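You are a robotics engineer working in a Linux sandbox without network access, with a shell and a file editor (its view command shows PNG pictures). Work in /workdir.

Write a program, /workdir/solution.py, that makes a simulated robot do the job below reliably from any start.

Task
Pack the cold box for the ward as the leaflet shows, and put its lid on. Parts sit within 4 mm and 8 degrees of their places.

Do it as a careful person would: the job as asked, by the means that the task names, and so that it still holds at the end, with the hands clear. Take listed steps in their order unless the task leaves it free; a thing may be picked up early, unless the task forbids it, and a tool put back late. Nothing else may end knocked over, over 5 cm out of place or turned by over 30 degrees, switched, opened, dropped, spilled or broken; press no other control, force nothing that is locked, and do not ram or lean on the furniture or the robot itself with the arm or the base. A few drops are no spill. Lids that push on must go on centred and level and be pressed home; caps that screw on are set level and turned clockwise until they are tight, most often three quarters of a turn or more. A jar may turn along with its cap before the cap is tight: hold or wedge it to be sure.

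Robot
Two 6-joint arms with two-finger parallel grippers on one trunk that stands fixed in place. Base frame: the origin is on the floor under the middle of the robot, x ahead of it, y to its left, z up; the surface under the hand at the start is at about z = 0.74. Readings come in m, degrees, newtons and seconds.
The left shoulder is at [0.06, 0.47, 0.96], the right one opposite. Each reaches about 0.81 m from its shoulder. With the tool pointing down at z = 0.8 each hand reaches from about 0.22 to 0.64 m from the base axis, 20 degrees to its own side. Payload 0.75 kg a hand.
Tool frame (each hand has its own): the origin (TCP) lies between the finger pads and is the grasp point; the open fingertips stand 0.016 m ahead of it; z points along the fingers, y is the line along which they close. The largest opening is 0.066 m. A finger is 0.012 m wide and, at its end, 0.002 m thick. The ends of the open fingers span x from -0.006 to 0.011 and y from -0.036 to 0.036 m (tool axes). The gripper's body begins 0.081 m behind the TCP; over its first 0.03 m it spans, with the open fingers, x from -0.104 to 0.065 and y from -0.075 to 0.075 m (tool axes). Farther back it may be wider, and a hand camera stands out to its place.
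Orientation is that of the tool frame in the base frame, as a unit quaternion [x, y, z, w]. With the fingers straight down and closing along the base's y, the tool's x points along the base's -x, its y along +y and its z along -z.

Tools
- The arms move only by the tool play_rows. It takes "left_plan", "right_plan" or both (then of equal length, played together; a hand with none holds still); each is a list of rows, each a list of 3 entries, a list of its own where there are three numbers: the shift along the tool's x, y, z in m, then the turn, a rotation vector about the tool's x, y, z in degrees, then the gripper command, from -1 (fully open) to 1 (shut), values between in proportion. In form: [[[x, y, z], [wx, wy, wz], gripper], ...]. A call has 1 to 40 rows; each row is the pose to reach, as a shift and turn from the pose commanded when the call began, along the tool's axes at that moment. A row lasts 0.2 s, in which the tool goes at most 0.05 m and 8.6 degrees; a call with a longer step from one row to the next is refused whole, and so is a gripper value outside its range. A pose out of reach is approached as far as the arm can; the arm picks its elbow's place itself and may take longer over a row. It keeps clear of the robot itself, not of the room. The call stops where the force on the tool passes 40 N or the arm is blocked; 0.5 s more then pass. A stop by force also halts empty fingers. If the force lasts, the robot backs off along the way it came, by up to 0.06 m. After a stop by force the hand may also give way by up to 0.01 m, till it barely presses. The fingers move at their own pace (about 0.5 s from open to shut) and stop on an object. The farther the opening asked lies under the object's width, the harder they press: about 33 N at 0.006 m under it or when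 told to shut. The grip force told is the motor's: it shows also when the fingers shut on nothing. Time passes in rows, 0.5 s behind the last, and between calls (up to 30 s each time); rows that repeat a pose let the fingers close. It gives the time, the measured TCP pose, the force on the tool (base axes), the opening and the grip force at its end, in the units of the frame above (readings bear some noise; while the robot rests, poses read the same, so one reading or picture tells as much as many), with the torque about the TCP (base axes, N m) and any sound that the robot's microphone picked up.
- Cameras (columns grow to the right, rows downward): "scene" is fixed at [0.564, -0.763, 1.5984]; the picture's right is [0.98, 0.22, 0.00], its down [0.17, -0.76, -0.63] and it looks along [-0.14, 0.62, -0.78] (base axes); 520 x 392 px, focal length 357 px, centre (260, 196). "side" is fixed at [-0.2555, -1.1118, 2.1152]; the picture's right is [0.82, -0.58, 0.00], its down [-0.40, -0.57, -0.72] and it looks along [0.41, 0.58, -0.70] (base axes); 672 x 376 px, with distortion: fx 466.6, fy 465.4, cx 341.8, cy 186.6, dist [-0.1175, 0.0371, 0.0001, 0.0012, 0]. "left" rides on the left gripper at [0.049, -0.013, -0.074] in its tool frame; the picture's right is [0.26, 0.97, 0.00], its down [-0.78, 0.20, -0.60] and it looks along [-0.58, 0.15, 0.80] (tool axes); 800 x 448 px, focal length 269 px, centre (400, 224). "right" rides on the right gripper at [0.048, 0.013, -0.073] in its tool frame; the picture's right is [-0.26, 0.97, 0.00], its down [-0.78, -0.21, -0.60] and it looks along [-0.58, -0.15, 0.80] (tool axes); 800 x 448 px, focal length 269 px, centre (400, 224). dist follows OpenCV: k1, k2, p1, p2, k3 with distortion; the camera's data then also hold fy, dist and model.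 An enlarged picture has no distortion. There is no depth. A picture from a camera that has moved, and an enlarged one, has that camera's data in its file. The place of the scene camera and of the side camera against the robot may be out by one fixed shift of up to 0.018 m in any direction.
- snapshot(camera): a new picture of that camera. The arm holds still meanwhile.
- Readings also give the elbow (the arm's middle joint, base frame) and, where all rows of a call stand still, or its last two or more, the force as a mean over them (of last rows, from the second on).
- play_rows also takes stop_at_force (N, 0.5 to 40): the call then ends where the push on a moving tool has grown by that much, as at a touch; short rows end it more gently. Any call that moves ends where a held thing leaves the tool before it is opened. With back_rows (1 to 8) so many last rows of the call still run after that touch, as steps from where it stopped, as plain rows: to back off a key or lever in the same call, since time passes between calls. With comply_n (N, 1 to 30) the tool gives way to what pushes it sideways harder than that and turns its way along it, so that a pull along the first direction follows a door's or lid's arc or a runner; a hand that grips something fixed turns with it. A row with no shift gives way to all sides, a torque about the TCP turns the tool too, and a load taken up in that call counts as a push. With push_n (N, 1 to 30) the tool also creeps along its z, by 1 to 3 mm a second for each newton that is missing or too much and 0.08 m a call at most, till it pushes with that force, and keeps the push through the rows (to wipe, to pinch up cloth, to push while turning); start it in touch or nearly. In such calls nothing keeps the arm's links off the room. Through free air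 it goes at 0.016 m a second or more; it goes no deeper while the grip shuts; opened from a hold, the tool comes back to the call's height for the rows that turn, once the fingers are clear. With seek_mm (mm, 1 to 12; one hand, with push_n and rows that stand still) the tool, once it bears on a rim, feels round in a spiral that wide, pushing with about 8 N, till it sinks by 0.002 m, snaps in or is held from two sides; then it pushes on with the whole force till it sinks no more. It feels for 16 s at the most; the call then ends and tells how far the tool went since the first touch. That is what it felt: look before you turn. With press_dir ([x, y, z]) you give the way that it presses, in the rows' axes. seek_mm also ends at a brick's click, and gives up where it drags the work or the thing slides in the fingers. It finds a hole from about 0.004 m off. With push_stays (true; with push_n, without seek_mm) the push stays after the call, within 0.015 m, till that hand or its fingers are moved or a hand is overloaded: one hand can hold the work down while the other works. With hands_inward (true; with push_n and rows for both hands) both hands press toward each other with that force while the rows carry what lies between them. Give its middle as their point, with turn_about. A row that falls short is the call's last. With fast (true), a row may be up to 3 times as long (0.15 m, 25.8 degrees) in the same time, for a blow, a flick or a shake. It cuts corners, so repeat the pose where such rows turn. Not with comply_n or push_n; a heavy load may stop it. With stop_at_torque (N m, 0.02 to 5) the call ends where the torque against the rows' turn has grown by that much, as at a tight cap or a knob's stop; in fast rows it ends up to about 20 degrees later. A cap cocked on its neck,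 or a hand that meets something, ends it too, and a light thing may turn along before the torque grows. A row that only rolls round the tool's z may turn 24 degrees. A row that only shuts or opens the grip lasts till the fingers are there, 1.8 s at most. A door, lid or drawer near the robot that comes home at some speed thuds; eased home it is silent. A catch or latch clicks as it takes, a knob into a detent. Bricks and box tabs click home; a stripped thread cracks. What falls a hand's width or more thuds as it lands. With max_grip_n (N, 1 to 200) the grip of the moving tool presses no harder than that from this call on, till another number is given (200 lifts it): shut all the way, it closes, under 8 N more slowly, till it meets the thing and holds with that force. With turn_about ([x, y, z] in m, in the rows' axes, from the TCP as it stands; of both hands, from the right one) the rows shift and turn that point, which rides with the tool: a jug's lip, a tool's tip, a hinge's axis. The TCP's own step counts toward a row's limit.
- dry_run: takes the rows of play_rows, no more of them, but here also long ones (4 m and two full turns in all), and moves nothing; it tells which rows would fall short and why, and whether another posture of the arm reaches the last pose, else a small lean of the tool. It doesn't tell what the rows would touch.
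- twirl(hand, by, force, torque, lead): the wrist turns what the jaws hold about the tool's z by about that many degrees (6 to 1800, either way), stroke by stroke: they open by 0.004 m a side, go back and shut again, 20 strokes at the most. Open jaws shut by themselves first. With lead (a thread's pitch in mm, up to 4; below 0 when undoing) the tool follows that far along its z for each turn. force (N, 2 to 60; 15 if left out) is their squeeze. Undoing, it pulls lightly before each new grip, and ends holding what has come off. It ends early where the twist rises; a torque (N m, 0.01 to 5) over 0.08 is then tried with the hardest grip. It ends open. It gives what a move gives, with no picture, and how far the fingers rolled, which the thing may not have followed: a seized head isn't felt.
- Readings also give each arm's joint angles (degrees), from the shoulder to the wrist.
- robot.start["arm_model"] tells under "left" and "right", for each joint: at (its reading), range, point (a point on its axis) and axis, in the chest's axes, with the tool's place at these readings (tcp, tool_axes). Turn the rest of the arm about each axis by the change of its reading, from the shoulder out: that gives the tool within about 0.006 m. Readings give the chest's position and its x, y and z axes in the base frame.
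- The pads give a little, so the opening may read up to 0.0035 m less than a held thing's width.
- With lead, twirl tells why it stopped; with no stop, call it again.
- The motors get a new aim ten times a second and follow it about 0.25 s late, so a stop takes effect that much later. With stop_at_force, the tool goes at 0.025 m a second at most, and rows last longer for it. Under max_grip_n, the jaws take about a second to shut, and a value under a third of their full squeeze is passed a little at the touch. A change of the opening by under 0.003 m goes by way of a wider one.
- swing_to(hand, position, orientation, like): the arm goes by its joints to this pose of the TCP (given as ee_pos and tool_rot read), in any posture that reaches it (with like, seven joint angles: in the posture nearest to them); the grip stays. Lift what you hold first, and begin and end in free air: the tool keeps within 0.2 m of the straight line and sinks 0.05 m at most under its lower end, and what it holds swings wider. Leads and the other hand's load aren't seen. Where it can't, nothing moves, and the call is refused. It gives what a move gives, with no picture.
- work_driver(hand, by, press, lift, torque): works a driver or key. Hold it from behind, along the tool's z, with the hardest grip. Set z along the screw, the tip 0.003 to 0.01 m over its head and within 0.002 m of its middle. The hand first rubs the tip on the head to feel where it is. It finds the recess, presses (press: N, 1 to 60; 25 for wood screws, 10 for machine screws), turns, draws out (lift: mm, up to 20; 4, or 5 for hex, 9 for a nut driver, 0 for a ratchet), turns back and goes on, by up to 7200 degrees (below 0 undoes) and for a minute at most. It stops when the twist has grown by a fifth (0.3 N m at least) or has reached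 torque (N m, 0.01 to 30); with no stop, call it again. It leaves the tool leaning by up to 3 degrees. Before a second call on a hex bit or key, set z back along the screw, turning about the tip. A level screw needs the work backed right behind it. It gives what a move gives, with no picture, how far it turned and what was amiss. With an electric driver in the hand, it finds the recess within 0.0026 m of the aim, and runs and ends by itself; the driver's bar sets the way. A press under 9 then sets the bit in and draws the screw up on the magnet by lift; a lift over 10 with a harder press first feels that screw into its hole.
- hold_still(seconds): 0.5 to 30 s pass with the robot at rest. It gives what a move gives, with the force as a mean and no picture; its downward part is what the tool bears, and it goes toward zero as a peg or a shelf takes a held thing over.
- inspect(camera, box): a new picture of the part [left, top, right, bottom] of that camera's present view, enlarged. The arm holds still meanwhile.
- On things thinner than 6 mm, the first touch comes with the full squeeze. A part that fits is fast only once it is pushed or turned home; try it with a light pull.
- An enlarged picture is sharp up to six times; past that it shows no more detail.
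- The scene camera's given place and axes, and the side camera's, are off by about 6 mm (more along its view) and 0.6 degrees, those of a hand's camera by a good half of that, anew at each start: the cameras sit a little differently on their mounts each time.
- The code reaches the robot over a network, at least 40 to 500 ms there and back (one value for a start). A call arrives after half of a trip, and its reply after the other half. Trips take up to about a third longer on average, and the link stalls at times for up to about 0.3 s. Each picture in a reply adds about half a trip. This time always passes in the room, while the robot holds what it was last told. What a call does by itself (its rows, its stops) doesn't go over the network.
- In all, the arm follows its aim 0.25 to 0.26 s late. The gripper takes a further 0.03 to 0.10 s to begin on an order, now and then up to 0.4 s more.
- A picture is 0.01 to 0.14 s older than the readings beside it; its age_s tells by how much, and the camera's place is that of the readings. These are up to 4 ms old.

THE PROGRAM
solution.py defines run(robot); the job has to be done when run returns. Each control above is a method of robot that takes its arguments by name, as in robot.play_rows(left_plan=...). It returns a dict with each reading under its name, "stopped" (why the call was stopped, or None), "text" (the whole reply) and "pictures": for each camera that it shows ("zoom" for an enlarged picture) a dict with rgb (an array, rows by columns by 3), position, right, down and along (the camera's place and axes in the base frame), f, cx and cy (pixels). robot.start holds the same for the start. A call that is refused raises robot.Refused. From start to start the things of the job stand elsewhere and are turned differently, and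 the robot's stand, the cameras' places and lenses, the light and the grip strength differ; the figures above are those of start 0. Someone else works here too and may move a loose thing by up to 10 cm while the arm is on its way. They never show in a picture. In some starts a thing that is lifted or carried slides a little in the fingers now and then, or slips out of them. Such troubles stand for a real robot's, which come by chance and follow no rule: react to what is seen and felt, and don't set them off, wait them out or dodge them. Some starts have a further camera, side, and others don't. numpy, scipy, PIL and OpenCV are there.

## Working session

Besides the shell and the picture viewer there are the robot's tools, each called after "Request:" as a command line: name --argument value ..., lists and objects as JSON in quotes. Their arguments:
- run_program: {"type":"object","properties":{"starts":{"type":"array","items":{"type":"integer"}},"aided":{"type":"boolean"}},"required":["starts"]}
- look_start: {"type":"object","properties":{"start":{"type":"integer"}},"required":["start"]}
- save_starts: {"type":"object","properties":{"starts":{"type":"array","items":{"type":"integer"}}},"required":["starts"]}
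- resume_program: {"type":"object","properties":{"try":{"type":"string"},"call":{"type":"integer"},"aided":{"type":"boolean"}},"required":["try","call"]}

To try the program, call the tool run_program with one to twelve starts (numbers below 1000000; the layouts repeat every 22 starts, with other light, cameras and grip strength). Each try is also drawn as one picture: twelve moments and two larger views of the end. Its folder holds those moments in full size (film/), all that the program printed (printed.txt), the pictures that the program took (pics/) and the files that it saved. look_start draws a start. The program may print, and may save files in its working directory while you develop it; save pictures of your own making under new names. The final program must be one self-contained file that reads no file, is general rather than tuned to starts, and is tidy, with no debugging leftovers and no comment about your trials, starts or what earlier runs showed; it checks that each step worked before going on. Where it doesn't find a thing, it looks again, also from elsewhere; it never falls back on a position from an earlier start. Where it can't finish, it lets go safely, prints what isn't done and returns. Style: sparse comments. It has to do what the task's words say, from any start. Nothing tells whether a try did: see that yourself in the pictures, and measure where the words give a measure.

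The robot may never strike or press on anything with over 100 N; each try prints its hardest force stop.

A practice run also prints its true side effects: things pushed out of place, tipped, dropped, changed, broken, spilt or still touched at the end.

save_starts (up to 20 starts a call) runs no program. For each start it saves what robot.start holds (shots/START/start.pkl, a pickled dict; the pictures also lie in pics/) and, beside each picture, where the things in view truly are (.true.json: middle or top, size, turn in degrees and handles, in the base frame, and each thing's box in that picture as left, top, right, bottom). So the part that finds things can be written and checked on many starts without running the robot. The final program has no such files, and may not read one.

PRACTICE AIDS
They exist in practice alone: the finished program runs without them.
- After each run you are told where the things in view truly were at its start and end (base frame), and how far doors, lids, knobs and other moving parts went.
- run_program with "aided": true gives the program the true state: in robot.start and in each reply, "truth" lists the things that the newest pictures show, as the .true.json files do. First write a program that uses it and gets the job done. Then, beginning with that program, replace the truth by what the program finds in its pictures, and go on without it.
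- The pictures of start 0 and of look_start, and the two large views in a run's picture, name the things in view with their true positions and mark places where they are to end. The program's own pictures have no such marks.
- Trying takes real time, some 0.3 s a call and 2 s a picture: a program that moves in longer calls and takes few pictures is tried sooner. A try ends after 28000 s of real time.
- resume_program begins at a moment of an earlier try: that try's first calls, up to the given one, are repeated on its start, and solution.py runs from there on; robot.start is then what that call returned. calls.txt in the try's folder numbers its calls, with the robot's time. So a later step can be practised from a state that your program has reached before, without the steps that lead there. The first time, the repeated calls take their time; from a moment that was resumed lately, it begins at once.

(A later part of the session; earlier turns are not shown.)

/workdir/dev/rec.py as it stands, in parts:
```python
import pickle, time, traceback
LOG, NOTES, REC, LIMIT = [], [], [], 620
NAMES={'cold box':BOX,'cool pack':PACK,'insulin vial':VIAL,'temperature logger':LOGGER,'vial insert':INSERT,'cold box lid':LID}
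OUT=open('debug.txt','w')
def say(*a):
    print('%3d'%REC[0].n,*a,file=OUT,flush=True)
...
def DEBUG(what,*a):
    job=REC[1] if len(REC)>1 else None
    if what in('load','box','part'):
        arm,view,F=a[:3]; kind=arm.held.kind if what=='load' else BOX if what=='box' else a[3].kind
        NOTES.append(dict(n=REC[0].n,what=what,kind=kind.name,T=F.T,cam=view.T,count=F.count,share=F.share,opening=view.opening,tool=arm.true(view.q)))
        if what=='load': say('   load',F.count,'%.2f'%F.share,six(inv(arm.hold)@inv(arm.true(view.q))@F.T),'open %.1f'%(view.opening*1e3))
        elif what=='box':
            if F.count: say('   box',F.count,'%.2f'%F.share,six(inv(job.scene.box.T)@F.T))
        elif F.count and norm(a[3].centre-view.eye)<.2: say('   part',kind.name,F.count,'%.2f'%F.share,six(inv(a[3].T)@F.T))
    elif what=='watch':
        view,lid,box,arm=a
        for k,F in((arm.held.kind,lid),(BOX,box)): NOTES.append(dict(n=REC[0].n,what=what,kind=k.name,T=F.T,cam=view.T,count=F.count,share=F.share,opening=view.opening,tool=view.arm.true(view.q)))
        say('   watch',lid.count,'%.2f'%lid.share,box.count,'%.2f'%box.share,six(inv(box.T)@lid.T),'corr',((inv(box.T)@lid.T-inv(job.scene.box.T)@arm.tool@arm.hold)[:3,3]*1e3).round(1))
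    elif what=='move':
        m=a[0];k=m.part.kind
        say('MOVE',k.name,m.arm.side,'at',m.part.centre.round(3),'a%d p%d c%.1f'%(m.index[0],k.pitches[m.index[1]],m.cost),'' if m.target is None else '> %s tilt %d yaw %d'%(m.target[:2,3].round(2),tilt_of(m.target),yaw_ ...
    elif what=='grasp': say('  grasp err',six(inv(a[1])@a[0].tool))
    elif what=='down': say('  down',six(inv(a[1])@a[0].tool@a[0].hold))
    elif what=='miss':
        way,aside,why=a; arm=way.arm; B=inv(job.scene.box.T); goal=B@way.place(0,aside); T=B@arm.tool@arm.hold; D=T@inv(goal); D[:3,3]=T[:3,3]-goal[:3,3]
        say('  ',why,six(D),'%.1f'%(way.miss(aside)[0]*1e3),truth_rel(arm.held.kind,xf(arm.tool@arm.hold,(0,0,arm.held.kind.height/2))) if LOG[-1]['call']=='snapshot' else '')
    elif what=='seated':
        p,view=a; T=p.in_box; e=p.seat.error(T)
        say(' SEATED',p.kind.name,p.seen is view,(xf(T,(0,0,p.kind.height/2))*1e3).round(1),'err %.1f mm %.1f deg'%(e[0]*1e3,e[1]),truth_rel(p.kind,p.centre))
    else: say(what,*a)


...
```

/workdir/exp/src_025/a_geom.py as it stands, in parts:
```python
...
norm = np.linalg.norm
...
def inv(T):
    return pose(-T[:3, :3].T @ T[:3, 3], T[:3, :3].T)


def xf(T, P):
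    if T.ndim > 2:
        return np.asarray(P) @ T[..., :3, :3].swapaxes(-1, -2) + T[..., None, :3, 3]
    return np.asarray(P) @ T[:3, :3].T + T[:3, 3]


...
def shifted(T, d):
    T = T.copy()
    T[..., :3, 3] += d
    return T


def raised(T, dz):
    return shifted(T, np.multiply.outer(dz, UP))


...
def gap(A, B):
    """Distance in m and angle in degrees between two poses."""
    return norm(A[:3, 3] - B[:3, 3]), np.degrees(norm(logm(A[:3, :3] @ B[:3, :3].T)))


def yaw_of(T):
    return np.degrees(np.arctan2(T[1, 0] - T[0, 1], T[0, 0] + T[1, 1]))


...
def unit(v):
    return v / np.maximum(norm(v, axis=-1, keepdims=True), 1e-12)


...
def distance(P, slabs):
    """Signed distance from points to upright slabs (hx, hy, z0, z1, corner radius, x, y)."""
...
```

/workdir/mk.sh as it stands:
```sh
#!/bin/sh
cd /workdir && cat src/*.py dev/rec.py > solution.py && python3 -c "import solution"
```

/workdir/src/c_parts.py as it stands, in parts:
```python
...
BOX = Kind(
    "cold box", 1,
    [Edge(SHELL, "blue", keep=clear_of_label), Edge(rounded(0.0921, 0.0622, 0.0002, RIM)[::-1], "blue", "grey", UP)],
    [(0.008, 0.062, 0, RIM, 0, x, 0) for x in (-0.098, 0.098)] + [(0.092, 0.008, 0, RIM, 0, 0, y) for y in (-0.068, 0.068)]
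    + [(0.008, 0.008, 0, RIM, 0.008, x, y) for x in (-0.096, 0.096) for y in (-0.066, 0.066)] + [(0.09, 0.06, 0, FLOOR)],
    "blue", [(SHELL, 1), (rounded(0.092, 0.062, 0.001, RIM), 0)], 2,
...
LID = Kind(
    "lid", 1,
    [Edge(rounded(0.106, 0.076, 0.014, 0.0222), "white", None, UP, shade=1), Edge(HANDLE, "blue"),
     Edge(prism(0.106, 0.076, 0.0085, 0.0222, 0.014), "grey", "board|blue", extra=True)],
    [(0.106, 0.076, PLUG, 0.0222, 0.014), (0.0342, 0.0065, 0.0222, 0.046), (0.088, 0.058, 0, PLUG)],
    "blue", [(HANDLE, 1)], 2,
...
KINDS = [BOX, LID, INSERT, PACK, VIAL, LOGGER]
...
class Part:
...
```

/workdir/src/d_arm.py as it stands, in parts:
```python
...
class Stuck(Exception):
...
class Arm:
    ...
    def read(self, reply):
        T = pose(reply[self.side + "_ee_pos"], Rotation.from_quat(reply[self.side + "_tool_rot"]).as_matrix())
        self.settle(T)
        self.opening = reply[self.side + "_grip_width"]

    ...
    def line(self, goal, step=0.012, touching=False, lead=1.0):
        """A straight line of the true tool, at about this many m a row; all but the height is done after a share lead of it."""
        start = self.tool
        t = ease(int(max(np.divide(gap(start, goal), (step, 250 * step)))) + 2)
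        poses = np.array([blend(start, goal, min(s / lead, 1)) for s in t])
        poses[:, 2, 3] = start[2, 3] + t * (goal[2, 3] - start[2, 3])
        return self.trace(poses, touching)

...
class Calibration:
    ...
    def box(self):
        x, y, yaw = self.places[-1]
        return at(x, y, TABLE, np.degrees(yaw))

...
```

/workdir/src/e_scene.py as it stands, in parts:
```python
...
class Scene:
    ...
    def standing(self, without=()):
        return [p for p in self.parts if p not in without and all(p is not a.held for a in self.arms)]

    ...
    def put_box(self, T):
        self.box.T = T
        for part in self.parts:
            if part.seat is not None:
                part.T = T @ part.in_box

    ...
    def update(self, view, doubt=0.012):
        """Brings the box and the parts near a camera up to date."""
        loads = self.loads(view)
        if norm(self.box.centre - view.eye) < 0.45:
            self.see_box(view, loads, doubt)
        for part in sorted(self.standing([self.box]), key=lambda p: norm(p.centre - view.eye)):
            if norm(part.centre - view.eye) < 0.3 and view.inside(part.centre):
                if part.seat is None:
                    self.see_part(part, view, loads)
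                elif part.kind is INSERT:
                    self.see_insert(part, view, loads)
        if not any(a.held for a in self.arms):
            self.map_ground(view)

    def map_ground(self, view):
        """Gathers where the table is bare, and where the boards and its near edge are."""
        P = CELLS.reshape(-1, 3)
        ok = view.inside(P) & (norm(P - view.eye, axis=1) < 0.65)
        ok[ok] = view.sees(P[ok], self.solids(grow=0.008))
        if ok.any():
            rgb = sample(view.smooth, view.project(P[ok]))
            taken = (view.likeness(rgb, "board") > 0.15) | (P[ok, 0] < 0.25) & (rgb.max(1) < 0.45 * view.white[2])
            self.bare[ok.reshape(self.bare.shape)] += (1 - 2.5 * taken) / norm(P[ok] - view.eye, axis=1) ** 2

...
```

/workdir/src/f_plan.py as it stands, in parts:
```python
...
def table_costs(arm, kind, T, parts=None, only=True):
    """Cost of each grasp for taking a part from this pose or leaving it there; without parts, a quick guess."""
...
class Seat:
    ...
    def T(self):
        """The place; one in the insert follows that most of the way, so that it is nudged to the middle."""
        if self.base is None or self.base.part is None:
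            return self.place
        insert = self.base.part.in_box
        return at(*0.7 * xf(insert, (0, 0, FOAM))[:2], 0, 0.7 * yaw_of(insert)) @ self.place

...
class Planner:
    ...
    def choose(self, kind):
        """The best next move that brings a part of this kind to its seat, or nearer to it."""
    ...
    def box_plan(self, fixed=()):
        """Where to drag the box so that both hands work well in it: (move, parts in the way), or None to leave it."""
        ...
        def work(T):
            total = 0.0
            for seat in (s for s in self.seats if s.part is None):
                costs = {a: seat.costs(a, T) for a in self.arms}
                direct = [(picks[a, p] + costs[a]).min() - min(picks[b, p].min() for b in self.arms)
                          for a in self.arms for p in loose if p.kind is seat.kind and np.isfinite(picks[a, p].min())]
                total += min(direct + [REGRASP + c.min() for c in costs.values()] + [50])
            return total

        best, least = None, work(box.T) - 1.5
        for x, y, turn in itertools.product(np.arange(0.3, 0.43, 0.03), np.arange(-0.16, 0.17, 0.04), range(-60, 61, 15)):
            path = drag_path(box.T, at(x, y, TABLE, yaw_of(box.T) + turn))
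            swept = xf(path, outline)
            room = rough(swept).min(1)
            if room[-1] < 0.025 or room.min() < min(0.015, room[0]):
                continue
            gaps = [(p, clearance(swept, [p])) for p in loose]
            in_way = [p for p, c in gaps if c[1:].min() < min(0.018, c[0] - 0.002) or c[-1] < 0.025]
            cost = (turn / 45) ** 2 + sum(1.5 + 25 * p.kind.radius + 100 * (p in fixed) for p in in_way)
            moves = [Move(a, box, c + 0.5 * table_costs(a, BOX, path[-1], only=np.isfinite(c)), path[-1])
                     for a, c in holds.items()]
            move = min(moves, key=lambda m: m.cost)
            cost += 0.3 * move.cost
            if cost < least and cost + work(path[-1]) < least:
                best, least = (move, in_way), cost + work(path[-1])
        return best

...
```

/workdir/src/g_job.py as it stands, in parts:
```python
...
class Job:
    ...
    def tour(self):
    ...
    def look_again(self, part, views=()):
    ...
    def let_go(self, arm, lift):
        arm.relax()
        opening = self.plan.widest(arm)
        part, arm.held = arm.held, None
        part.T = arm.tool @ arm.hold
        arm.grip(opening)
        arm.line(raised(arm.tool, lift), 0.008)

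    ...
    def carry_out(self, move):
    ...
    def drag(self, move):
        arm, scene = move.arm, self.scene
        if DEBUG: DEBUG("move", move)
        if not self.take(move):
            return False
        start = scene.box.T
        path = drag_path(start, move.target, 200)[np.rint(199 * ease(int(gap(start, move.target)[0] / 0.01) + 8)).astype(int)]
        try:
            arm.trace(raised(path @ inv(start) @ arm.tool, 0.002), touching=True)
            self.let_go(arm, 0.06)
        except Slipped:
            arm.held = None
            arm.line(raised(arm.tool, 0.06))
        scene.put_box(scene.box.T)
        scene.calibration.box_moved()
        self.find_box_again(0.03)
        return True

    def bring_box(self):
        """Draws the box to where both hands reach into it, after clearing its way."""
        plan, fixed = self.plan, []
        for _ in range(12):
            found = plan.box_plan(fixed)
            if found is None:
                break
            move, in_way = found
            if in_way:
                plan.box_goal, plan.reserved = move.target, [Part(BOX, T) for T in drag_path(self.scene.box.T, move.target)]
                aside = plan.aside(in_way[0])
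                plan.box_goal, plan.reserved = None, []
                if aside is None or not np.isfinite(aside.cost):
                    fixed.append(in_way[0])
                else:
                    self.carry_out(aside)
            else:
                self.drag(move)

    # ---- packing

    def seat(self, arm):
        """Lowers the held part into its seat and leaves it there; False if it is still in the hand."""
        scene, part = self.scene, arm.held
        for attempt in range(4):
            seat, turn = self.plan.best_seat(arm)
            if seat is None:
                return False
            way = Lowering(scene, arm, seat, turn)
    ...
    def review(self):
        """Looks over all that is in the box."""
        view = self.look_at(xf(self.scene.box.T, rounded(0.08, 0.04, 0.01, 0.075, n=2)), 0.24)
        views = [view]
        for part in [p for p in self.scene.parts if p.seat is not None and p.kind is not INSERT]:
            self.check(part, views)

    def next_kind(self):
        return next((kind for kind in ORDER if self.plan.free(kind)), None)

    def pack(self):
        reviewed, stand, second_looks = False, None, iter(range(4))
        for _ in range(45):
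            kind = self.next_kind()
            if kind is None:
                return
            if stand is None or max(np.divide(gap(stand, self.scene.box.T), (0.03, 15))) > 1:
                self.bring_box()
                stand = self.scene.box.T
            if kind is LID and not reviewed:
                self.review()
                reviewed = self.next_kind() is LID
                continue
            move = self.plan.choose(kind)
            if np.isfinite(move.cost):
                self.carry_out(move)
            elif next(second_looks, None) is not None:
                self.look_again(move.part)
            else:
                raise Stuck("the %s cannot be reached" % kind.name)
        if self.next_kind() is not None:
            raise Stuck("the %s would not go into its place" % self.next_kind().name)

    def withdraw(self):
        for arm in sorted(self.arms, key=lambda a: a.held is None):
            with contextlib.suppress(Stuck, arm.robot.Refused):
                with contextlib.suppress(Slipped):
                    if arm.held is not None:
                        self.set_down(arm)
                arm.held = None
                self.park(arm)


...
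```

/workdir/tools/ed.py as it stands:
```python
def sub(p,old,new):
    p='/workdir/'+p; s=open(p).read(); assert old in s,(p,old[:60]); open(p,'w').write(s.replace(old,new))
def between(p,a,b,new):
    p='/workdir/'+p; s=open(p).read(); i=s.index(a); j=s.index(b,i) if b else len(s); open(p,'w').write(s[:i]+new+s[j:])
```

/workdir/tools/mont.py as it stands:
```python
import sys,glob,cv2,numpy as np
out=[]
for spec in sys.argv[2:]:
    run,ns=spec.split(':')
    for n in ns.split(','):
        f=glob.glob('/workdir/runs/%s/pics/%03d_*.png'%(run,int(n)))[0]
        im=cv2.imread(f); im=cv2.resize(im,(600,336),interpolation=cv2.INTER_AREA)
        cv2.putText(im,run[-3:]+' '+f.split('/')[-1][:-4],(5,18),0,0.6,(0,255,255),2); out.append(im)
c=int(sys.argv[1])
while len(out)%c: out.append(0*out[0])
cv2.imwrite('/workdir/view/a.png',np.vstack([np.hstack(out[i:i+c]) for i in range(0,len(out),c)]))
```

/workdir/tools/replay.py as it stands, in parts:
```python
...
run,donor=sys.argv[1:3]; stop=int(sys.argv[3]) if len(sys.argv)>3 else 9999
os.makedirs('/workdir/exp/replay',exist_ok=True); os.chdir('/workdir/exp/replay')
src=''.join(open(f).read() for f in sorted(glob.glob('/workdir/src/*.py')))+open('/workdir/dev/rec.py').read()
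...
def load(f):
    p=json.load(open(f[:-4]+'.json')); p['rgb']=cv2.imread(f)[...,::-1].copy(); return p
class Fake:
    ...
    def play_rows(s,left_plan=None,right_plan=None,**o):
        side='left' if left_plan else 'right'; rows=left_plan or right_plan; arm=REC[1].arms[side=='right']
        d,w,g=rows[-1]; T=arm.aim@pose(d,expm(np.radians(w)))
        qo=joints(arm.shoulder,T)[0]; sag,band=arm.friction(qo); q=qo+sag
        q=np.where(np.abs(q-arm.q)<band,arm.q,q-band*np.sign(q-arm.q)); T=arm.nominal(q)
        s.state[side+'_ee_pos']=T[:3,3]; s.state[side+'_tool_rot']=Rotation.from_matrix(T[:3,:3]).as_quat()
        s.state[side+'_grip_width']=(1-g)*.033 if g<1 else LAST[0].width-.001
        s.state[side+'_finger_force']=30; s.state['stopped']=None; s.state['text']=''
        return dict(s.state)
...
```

```bash
cd /workdir && sed -i "s#os.makedirs('/workdir/exp/replay',exist_ok=True); os.chdir('/workdir/exp/replay')#D_='/workdir/exp/replay'+run[-3:]; os.makedirs(D_,exist_ok=True); os.chdir(D_)#" tools/replay.py && (python3 tools/replay.py 028_start305 305 130 | tail -3 & python3 tools/replay.py 028_start309 309 | tail -3; wait); grep -v "PIC" exp/replay305/debug.txt | cut -c1-140 | head -50; echo; grep -E "MOVE|logger|fingers" exp/replay309/debug.txt | cut -c1-140; tail -22 exp/replay309/debug.txt | cut -c1-140
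```

```text
RuntimeError: out of step at /workdir/runs/028_start309/pics/161_left.png

calls 127 t 0 cpu 25
RuntimeError: out of step at /workdir/runs/028_start305/pics/049_right.png

calls 37 t 0 cpu 71
 21 fingers 426 0.9681818181818181 [-0.0021  0.0021  0.0003]
 21 fingers 442 0.9932584269662922 [-0.0018  0.0007  0.0003]
 21 MOVE cool pack right at [ 0.393 -0.102  0.779] a14 p0 c4.5 > [ 0.34 -0.2 ] tilt 0 yaw -149 t=0
 23    box 171 0.92 [0.9 1.7 -1.1 mm -0.1 0.1 0.1 deg]
 23    part cool pack 116 0.96 [1.2 0.3 -1.2 mm -0.1 -0.2 -0.1 deg]
 25   grasp err [-0.1 -0.2 -0.0 mm -0.0 -0.0 0.0 deg]
 28    load 26 0.39 [-3.3 -2.4 -0.4 mm -2.0 2.1 -7.5 deg] open 15.8
 28    box 26 1.00 [-0.0 -1.8 0.3 mm -0.1 0.0 -0.2 deg]
 30    load 44 0.48 [9.5 5.2 -1.3 mm 4.9 -8.6 -2.2 deg] open 15.8
 30    part cool pack 42 0.98 [-0.4 -1.6 -0.3 mm 0.1 0.9 -0.6 deg]
 32   down [-0.0 0.0 -10.0 mm 0.0 0.0 0.0 deg]
 35 MOVE vial left at [0.44  0.072 0.771] a23 p0 c4.2 > [0.4  0.16] tilt 0 yaw -59 t=0
 37 Traceback (most recent call last):
  File "<string>", line 2203, in run
  File "<string>", line 2114, in run
  File "<string>", line 2084, in pack
  File "<string>", line 1955, in bring_box
  File "<string>", line 1892, in carry_out
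  File "<string>", line 1830, in take
  File "<string>", line 1739, in look
  File "<string>", line 939, in picture
  File "<string>", line 2187, in call
  File "/workdir/tools/replay.py", line 30, in snapshot
    if n>stop or camera not in f: raise RuntimeError('out of step at '+f)
                                  ^^^^^^^^^^^^^^^^^^^^^^^^^^^^^^^^^^^^^^^
RuntimeError: out of step at /workdir/runs/028_start305/pics/049_right.png


 21 fingers 432 0.9094736842105263 [ 0.0031 -0.0031 -0.0022]
 21 fingers 472 0.963265306122449 [ 0.0049 -0.0037 -0.0059]
 21 MOVE cold box right at [ 0.479 -0.086  0.79 ] a7 p0 c0.0 > [0.33 0.  ] tilt 0 yaw -142 t=0
 32 MOVE cool pack right at [ 0.529 -0.55   0.778] a12 p-7 c1.2  t=0
 58 MOVE cool pack right at [ 0.337 -0.282  0.776] a0 p22 c2.9  t=0
 90 MOVE vial insert left at [0.563 0.216 0.784] a5 p7 c0.1  t=0
118    enter [2.6 0.7 73.3 mm -0.3 -0.5 -0.3 deg] 3.1 
121 PIC 153_left.png
122    load 11 0.04 [0.3 -0.5 -2.9 mm 3.6 -1.0 -11.3 deg] open 14.8
122    align [-459.2 -195.9 24.0 mm -7.3 -2.9 68.7 deg] 577.7 
125 PIC 158_left.png
126    load 5 0.02 [7.9 19.8 4.7 mm 28.2 -9.0 -6.4 deg] open 14.8
127 Traceback (most recent call last):
  File "<string>", line 2203, in run
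  File "<string>", line 2114, in run
  File "<string>", line 2092, in pack
  File "<string>", line 1901, in carry_out
  File "<string>", line 1969, in seat
  File "<string>", line 2011, in hover
  File "<string>", line 1992, in watched
  File "<string>", line 2032, in watch
  File "<string>", line 939, in picture
  File "<string>", line 2187, in call
  File "/workdir/tools/replay.py", line 30, in snapshot
    if n>stop or camera not in f: raise RuntimeError('out of step at '+f)
                                  ^^^^^^^^^^^^^^^^^^^^^^^^^^^^^^^^^^^^^^^
RuntimeError: out of step at /workdir/runs/028_start309/pics/161_left.png
```

```bash
cd /workdir && python3 tools/mont.py 3 028_start305:30,40,43,49,60,66,77,83,94 028_start309:259,262,264; python3 -c "
import cv2; im=cv2.imread('view/a.png'); cv2.imwrite('view/a.png',cv2.resize(im,None,fx=.8,fy=.8,interpolation=cv2.INTER_AREA))"; ls runs/028_start309/pics/*.png | tail -3; sed -n 20,60p runs/028_start305/calls.txt | tr '\n' ';'
```

```text
runs/028_start309/pics/259_left.png
runs/028_start309/pics/262_left.png
runs/028_start309/pics/264_left.png
20 41.0 s play_rows;21 41.0 s snapshot;22 74.4 s play_rows;23 74.5 s snapshot;24 76.1 s play_rows;25 77.9 s play_rows;26 79.2 s play_rows;27 81.6 s play_rows;28 83.0 s play_rows;29 84.6 s play_rows;30 86.7 s play_rows;31 86.8 s snapshot;32 97.7 s play_rows;33 97.7 s snapshot;34 99.0 s play_rows;35 100.8 s play_rows;36 102.2 s play_rows;37 104.1 s play_rows;38 104.2 s snapshot;39 106.7 s play_rows;40 106.7 s snapshot;41 108.2 s play_rows;42 110.0 s play_rows;43 111.0 s play_rows;44 112.3 s play_rows;45 114.7 s play_rows;46 122.4 s play_rows;47 122.4 s snapshot;48 124.0 s play_rows;49 125.7 s play_rows;50 127.1 s play_rows;51 129.1 s play_rows;52 129.1 s snapshot;53 131.3 s play_rows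;54 131.4 s snapshot;55 133.1 s play_rows;56 134.8 s play_rows;57 135.8 s play_rows;58 137.2 s play_rows;59 139.6 s play_rows;60 146.1 s play_rows;
```

View /workdir/view/a.png

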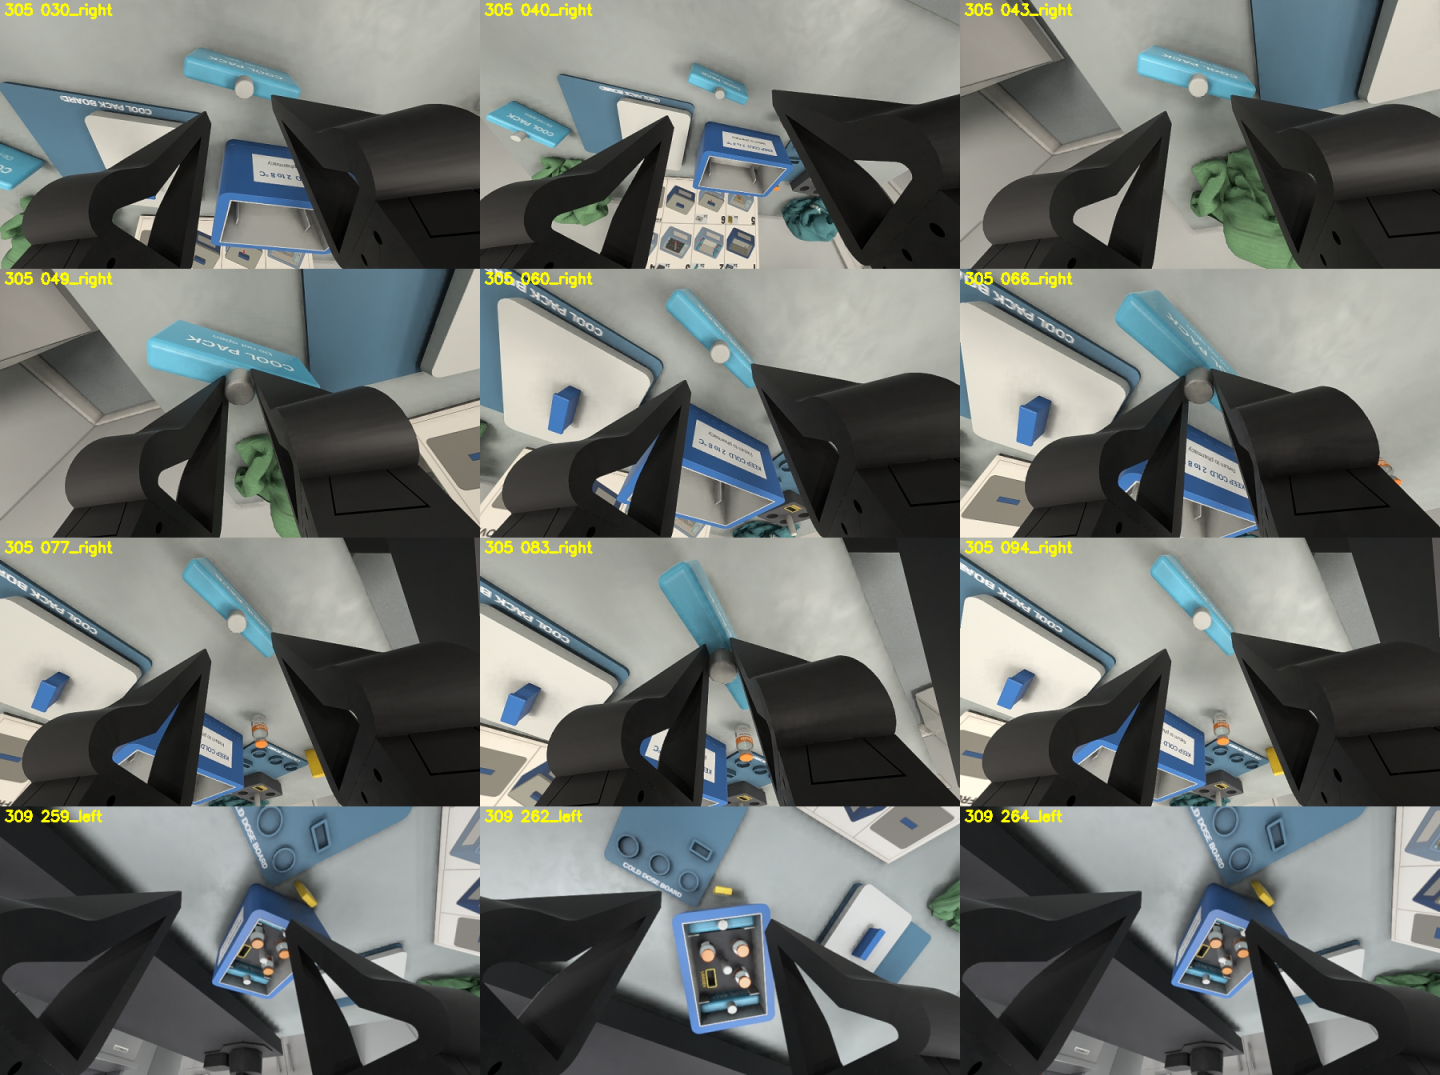

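```bash
cd /workdir && python3 - <<'EOF'
exec(open('tools/ed.py').read())
sub('src/g_job.py','''            found = plan.box_plan(fixed)
''','''            found = plan.box_plan(fixed)
            if DEBUG: DEBUG("boxplan", found, fixed)
''')
sub('dev/rec.py','''    elif what=='grasp':''','''    elif what=='boxplan':
        f,fixed=a; say('BOXPLAN',None if f is None else '%s > %s yaw %d, in way %s'%(f[0].arm.side,f[0].target[:2,3].round(2),yaw_of(f[0].target),[p.kind.name for p in f[1]]),'fixed',[p.kind.name for p in fixed])
        STATES.append(dict(n=REC[0].n,parts=[(p.kind.name,p.T.copy(),p.misses.copy(),p.seat and job.plan.seats.index(p.seat),p.in_box) for p in job.scene.parts],bare=job.scene.bare.copy(),errors=[x.errors for x in job.arms],q=[x.q for x in job.arms]))
        pickle.dump(STATES,open('states.pkl','wb'))
    elif what=='grasp':''')
sub('dev/rec.py',"OUT=open(","STATES=[]\nOUT=open(")
sub('dev/rec.py',"[], [], [], 620","[], [], [], 110")
EOF
./mk.sh
```

```text
(no output)
```

Request:
run_program --starts '[305,298]' --aided true

```text
start 305: the program ran to its end; ended at 280 s after 111 calls; force stops 0; side effects: cold pack1 is still touched; picture: runs/030_start305/film.png
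truly, at the start (base frame, m): cold box middle [0.575, 0.0, 0.79], turned -90.0 degrees; vial insert middle [0.646, 0.314, 0.782], turned -96.0 degrees; insulin vial middle [0.368, 0.233, 0.769], turned -57.0 degrees; insulin vial middle [0.434, 0.074, 0.769], turned -54.0 degrees; insulin vial middle [0.656, 0.154, 0.775], turned -74.0 degrees; temperature logger middle [0.422, 0.264, 0.77], turned 165.0 degrees; cool pack middle [0.388, -0.099, 0.777], turned 175.0 degrees; cool pack middle [0.589, -0.477, 0.777], turned -33.0 degrees; cold box lid middle [0.58, -0.219, 0.769], turned 0.0 degrees; cold dose board middle [0.576, 0.238, 0.749], turned -84.0 degrees
truly, at the end (base frame, m): cold box middle [0.309, -0.006, 0.79], turned -92.0 degrees; vial insert middle [0.646, 0.314, 0.782], turned -96.0 degrees; insulin vial middle [0.368, 0.233, 0.769], turned -57.0 degrees; insulin vial middle [0.335, 0.165, 0.769], turned -49.0 degrees; insulin vial middle [0.656, 0.154, 0.775], turned -74.0 degrees; temperature logger middle [0.422, 0.264, 0.77], turned 165.0 degrees; cool pack middle [0.307, -0.083, 0.793], turned -92.0 degrees; cool pack middle [0.315, 0.066, 0.881], turned 87.0 degrees; cold box lid middle [0.58, -0.219, 0.769], turned 0.0 degrees; cold dose board middle [0.576, 0.238, 0.749], turned -84.0 degrees
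^^^
  File "solution.py", line 853, in send
    reply = self.robot.play_rows(**{self.side + "_plan": rows}, **options)
  File "solution.py", line 2192, in call
    if self.n > LIMIT: raise RuntimeError('call budget')
                       ^^^^^^^^^^^^^^^^^^^^^^^^^^^^^^^^^
RuntimeError: call budget

calls 111 t 280 cpu 121

start 298: the program ran to its end; ended at 245 s after 111 calls; force stops 0; side effects: none; picture: runs/030_start298/film.png
truly, at the start (base frame, m): cold box middle [0.547, 0.16, 0.79], turned -95.0 degrees; vial insert middle [0.559, 0.47, 0.782], turned 74.0 degrees; insulin vial middle [0.366, 0.41, 0.769], turned 113.0 degrees; insulin vial middle [0.371, 0.214, 0.769], turned 130.0 degrees; insulin vial middle [0.396, 0.527, 0.769], turned -60.0 degrees; temperature logger middle [0.332, 0.265, 0.77], turned -168.0 degrees; cool pack middle [0.572, -0.352, 0.777], turned -51.0 degrees; cool pack middle [0.547, -0.208, 0.783], turned 97.0 degrees; cold box lid middle [0.464, -0.065, 0.769], turned 179.0 degrees; cool pack board middle [0.507, -0.14, 0.743], turned -90.0 degrees; cold dose board middle [0.525, 0.385, 0.749], turned -90.0 degrees
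truly, at the end (base frame, m): cold box middle [0.426, 0.16, 0.79], turned -107.0 degrees; vial insert middle [0.559, 0.47, 0.782], turned 74.0 degrees; insulin vial middle [0.366, 0.41, 0.769], turned 113.0 degrees; insulin vial middle [0.28, 0.157, 0.769], turned 136.0 degrees; insulin vial middle [0.396, 0.527, 0.769], turned -60.0 degrees; temperature logger middle [0.332, 0.265, 0.77], turned -168.0 degrees; cool pack middle [0.403, 0.085, 0.793], turned -107.0 degrees; cool pack middle [0.547, -0.208, 0.783], turned 97.0 degrees; cold box lid middle [0.464, -0.065, 0.769], turned 179.0 degrees; cool pack board middle [0.507, -0.14, 0.743], turned -90.0 degrees; green t-shirt middle [0.781, -0.294, 0.786], its own corners (two of the hem, then the upper outer ends) [[0.683, -0.251, 0.742], [0.715, -0.27, 0.741], [0.685, -0.334, 0.77], [0.685, -0.319, 0.744]], the middle of its top edge [0.84, -0.315, 0.819], 12% lying open; cold dose board middle [0.525, 0.385, 0.749], turned -90.0 degrees
^^^
  File "solution.py", line 853, in send
    reply = self.robot.play_rows(**{self.side + "_plan": rows}, **options)
  File "solution.py", line 2192, in call
    if self.n > LIMIT: raise RuntimeError('call budget')
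                       ^^^^^^^^^^^^^^^^^^^^^^^^^^^^^^^^^
RuntimeError: call budget

calls 111 t 245 cpu 53
```

```bash
cd /workdir && for s in 305 298; do grep -v -E "^ *[0-9]+    (box|part|load|watch)" runs/029_start$s/debug.txt | cut -c1-150 | head -24; echo; done
```

```text
grep: runs/029_start305/debug.txt: No such file or directory
grep: runs/029_start298/debug.txt: No such file or directory
```

```bash
cd /workdir && for s in 305 298; do grep -v -E "^ *[0-9]+    (box|part|watch)" runs/030_start$s/debug.txt | cut -c1-150 | head -22; echo; done
```

```text
 21 fingers 418 0.95 [-0.0021  0.0021  0.0002]
 21 fingers 442 0.9932584269662922 [-0.0018  0.0007  0.0003]
 21 BOXPLAN right > [0.3 0. ] yaw -90, in way ['cool pack', 'vial'] fixed []
 21 MOVE cool pack right at [ 0.394 -0.103  0.78 ] a2 p0 c4.5 > [ 0.34 -0.2 ] tilt 0 yaw 29 t=40
 25   grasp err [-0.1 -0.7 -0.2 mm -0.1 -0.0 -0.1 deg]
 28    load 116 0.92 [1.0 0.1 0.6 mm -0.4 0.3 -0.2 deg] open 16.3
 30    load 124 0.97 [-0.0 0.1 -0.0 mm 0.2 0.0 0.1 deg] open 16.3
 32   down [3.5 0.2 1.4 mm 0.3 -0.8 -0.0 deg]
 35 BOXPLAN right > [0.3 0. ] yaw -90, in way ['vial'] fixed []
 35 MOVE vial left at [0.44  0.071 0.771] a23 p0 c4.2 > [0.4  0.16] tilt 0 yaw -59 t=91
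 40 BOXPLAN right > [0.3 0. ] yaw -90, in way ['vial'] fixed []
 40 MOVE vial left at [0.356 0.1   0.772] a19 p0 c4.1 > [0.34 0.16] tilt 0 yaw 0 t=131
 44   grasp err [-0.8 0.4 1.1 mm -0.0 -0.2 0.1 deg]
 47    load 87 0.98 [0.6 -1.1 0.3 mm 0.3 0.3 -0.0 deg] open 28.4
 49    load 86 0.97 [0.1 0.0 -0.0 mm 0.0 -0.1 -0.0 deg] open 28.4
 51   down [1.6 -0.5 -0.1 mm -0.3 -0.3 0.3 deg]
 54 BOXPLAN right > [0.3 0. ] yaw -90, in way [] fixed []
 54 MOVE cold box right at [ 0.579 -0.005  0.79 ] a14 p22 c1.4 > [0.3 0. ] tilt 0 yaw -90 t=181
 59   grasp err [-0.6 -0.3 0.3 mm -0.0 0.5 0.2 deg]
 67 BOXPLAN None fixed []
 67 MOVE cool pack right at [ 0.342 -0.199  0.779] a0 p-7 c1.2  t=215
 72   grasp err [-1.2 0.4 -1.1 mm -0.0 -0.0 0.2 deg]

 21 fingers 404 0.9181818181818182 [0.0041 0.0003 0.0025]
 21 fingers 443 0.9326315789473684 [ 0.0023 -0.0005 -0.0027]
 21 BOXPLAN left > [0.3 0. ] yaw -79, in way ['lid', 'vial', 'logger'] fixed []
 21 BOXPLAN left > [0.42 0.16] yaw -109, in way ['vial'] fixed ['lid']
 21 MOVE vial left at [0.372 0.216 0.771] a22 p0 c4.0 > [0.28 0.16] tilt 0 yaw 0 t=48
 25   grasp err [0.6 -0.3 0.1 mm 0.2 0.0 -0.3 deg]
 28    load 84 0.95 [0.4 0.1 0.5 mm 0.1 0.4 -0.1 deg] open 28.5
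 30    load 83 0.94 [0.0 0.1 -0.0 mm 0.1 -0.0 -0.0 deg] open 28.5
 32   down [1.9 -1.9 -0.2 mm -0.1 -0.2 0.3 deg]
 35 BOXPLAN left > [0.42 0.16] yaw -109, in way [] fixed ['lid']
 35 MOVE cold box left at [0.55  0.163 0.79 ] a12 p0 c0.0 > [0.42 0.16] tilt 0 yaw -109 t=104
 39   grasp err [0.1 -1.2 -0.1 mm -0.1 0.1 0.1 deg]
 46 BOXPLAN None fixed ['lid']
 46 MOVE cool pack right at [ 0.577 -0.351  0.778] a17 p0 c5.2 > [ 0.28 -0.08] tilt 0 yaw 150 t=127
 52   grasp err [-0.8 -0.2 -0.0 mm 0.2 -0.1 -0.2 deg]
 55    load 67 0.94 [-0.9 -2.3 0.7 mm -0.5 0.2 0.4 deg] open 16.0
 57    load 66 0.94 [-0.1 0.1 -0.0 mm -0.0 0.0 -0.2 deg] open 16.0
 59   down [-1.8 -5.8 5.3 mm -1.2 -0.0 -0.2 deg]
 62 MOVE cool pack left at [ 0.284 -0.077  0.782] a12 p15 c1.4  t=165
 67   grasp err [-1.2 -0.3 1.0 mm 0.1 0.1 0.1 deg]
 70    load 128 0.98 [0.3 -0.5 0.4 mm -0.2 -0.2 0.1 deg] open 16.0
 72    load 132 0.99 [0.2 0.3 0.3 mm 0.3 0.0 -0.2 deg] open 16.0
```

```bash
cd /workdir && sed -i 's/\[\], \[\], \[\], 110/[], [], [], 700/' dev/rec.py && python3 - <<'EOF'
exec(open('tools/ed.py').read())
sub('tools/replay.py',"        s.state[side+'_finger_force']=30;","        if REC[0].n in eval(os.environ.get('SLIP','[]')): s.state[side+'_grip_width']=0.0\n        s.state[side+'_finger_force']=30;")
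EOF
SLIP="[26]" python3 tools/replay.py 028_start305 305 45 | tail -1; grep -v -E "^ *[0-9]+    (box|part|watch)" exp/replay305/debug.txt | cut -c1-150 | grep -E "^ *[0-9]+ " | tail -12; python3 - <<'EOF'
import pickle,numpy as np,cv2
S=pickle.load(open('/workdir/exp/replay305/states.pkl','rb'))
ims=[]
for s in S:
    b=s['bare']; im=np.full(b.shape+(3,),128,'u1'); im[b>0]=255; im[b<0]=(0,0,200)
    ims.append(cv2.resize(im[::-1,::-1],None,fx=4,fy=4,interpolation=0))
cv2.imwrite('/workdir/view/a.png',np.hstack(ims))
EOF
```

```text
calls 37 t 0 cpu 44
 21 fingers 442 0.9932584269662922 [-0.0018  0.0007  0.0003]
 21 BOXPLAN right > [0.3 0. ] yaw -90, in way ['cool pack', 'vial'] fixed []
 21 MOVE cool pack right at [ 0.393 -0.102  0.779] a14 p0 c4.5 > [ 0.34 -0.2 ] tilt 0 yaw -149 t=0
 22 PIC 030_right.png
 25   grasp err [-0.1 -0.2 -0.0 mm -0.0 -0.0 0.0 deg]
 27 SLIPPED
 30 PIC 040_right.png
 31 BOXPLAN None fixed []
 31 MOVE cool pack right at [ 0.592 -0.479  0.779] a14 p0 c9.5 > [ 0.37 -0.44] tilt 0 yaw 150 t=0
 32 PIC 043_right.png
 35   grasp err [-0.0 -0.5 -0.0 mm 0.0 -0.0 0.1 deg]
 37 Traceback (most recent call last):
```

View /workdir/view/a.png

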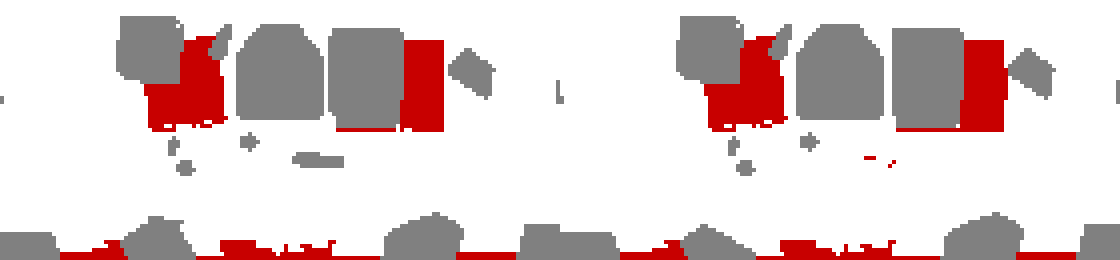

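```bash
cd /workdir && python3 - <<'EOF'
exec(open('tools/ed.py').read())
e='src/e_scene.py'
sub(e,'''        if not any(a.held for a in self.arms):
            self.map_ground(view)
''','''        if len(self.standing()) == sum(kind.count for kind in KINDS):
            self.map_ground(view)
''')
sub(e,'''(1 - 2.5 * taken) / norm(P[ok] - view.eye, axis=1) ** 2''','''(1 - 2.5 * taken) / np.maximum(norm(P[ok] - view.eye, axis=1), 0.25) ** 2''')
f='src/f_plan.py'
sub(f,'''        best, least = None, work(box.T) - 1.5
''','''        def hemmed_in(T, limit):
            """Parts that are hard to take with the box here, or a little short of here."""
            walls = [Part(BOX, shifted(T, lag * unit((box.T - T)[:3, 3]))) for lag in (0, 0.018)]
            near = [p for p in loose if distance(xf(inv(T), [p.centre]), BOX.slabs)[0] < 0.1]
            return [p for p in near if min(table_costs(a, p.kind, p.T, walls).min() for a in self.arms)
                    > min(picks[a, p].min() for a in self.arms) + limit]

        def clearing(parts):
            return sum(1.5 + 25 * p.kind.radius + 100 * (p in fixed) for p in parts)

        best, least = None, work(box.T) + 20 * len(hemmed_in(box.T, 9)) - 1.5
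''')
sub(f,'''            cost = (turn / 45) ** 2 + sum(1.5 + 25 * p.kind.radius + 100 * (p in fixed) for p in in_way)
''','')
sub(f,'''            cost += 0.3 * move.cost
            if cost < least and cost + work(path[-1]) < least:
                best, least = (move, in_way), cost + work(path[-1])
''','''            cost = (turn / 45) ** 2 + clearing(in_way) + 0.3 * move.cost
            if cost < least and (cost := cost + work(path[-1])) < least:
                hemmed = [p for p in hemmed_in(path[-1], 5) if p not in in_way]
                if cost + clearing(hemmed) < least:
                    best, least = (move, in_way + hemmed), cost + clearing(hemmed)
''')
g='src/g_job.py'
sub(g,'''            self.let_go(arm, 0.06)
''','''            scene.put_box(arm.tool @ arm.hold)
            self.let_go(arm, 0.06)
''')
sub(g,'''            arm.held = None
            arm.line(raised(arm.tool, 0.06))
        scene.put_box(scene.box.T)
''','''            arm.held = None
            scene.put_box(arm.tool @ arm.hold)
            arm.line(raised(arm.tool, 0.06))
''')
sub(g,'''    # ---- packing
''','''    def take_stock(self):
        """Maps the table afresh and thinks the box's place over."""
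        self.scene.bare[:], self.plan.barred = 0, []
        for view in self.tour():
            self.scene.map_ground(view)
        self.bring_box()

    # ---- packing
''')
between(g,'''    def pack(self):''','''    def withdraw(self):''','''    def pack(self):
        reviewed, stand, setbacks, idle = False, None, 0, 0
        for _ in range(50):
            kind = self.next_kind()
            if kind is None:
                return
            if stand is None or max(np.divide(gap(stand, self.scene.box.T), (0.03, 15))) > 1:
                self.bring_box()
                stand = self.scene.box.T
            if kind is LID and not reviewed:
                self.review()
                reviewed = self.next_kind() is LID
                continue
            move, free = self.plan.choose(kind), self.plan.free(kind)
            if np.isfinite(move.cost) and idle < 6:
                self.carry_out(move)
                idle = (idle + 1) * (free == self.plan.free(kind))
                continue
            if setbacks == 4:
                raise Stuck("the %s cannot be brought to its place" % kind.name)
            setbacks, idle = setbacks + 1, 0
            self.look_again(move.part)
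            self.take_stock()
        if self.next_kind() is not None:
            raise Stuck("the %s would not go into its place" % self.next_kind().name)

''')
EOF
sed -n '/def drag(/,/def bring_box/p' src/g_job.py; SLIP="[26]" python3 tools/replay.py 028_start305 305 41 | tail -1; grep -E "BOXPLAN|MOVE|SLIP" exp/replay305/debug.txt | cut -c1-150
```

```text
    def drag(self, move):
        arm, scene = move.arm, self.scene
        if DEBUG: DEBUG("move", move)
        if not self.take(move):
            return False
        start = scene.box.T
        path = drag_path(start, move.target, 200)[np.rint(199 * ease(int(gap(start, move.target)[0] / 0.01) + 8)).astype(int)]
        try:
            arm.trace(raised(path @ inv(start) @ arm.tool, 0.002), touching=True)
            scene.put_box(arm.tool @ arm.hold)
            self.let_go(arm, 0.06)
        except Slipped:
            arm.held = None
            scene.put_box(arm.tool @ arm.hold)
            arm.line(raised(arm.tool, 0.06))
        scene.calibration.box_moved()
        self.find_box_again(0.03)
        return True

    def bring_box(self):
calls 33 t 0 cpu 79
 21 BOXPLAN right > [0.3 0. ] yaw -90, in way ['cool pack', 'vial'] fixed []
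 21 MOVE cool pack right at [ 0.393 -0.102  0.779] a14 p0 c4.5 > [ 0.34 -0.2 ] tilt 0 yaw -149 t=0
 27 SLIPPED
 31 BOXPLAN right > [0.3 0. ] yaw -90, in way ['vial', 'cool pack'] fixed []
 31 MOVE vial left at [0.44  0.072 0.771] a23 p0 c4.2 > [0.4  0.16] tilt 0 yaw -59 t=0
```

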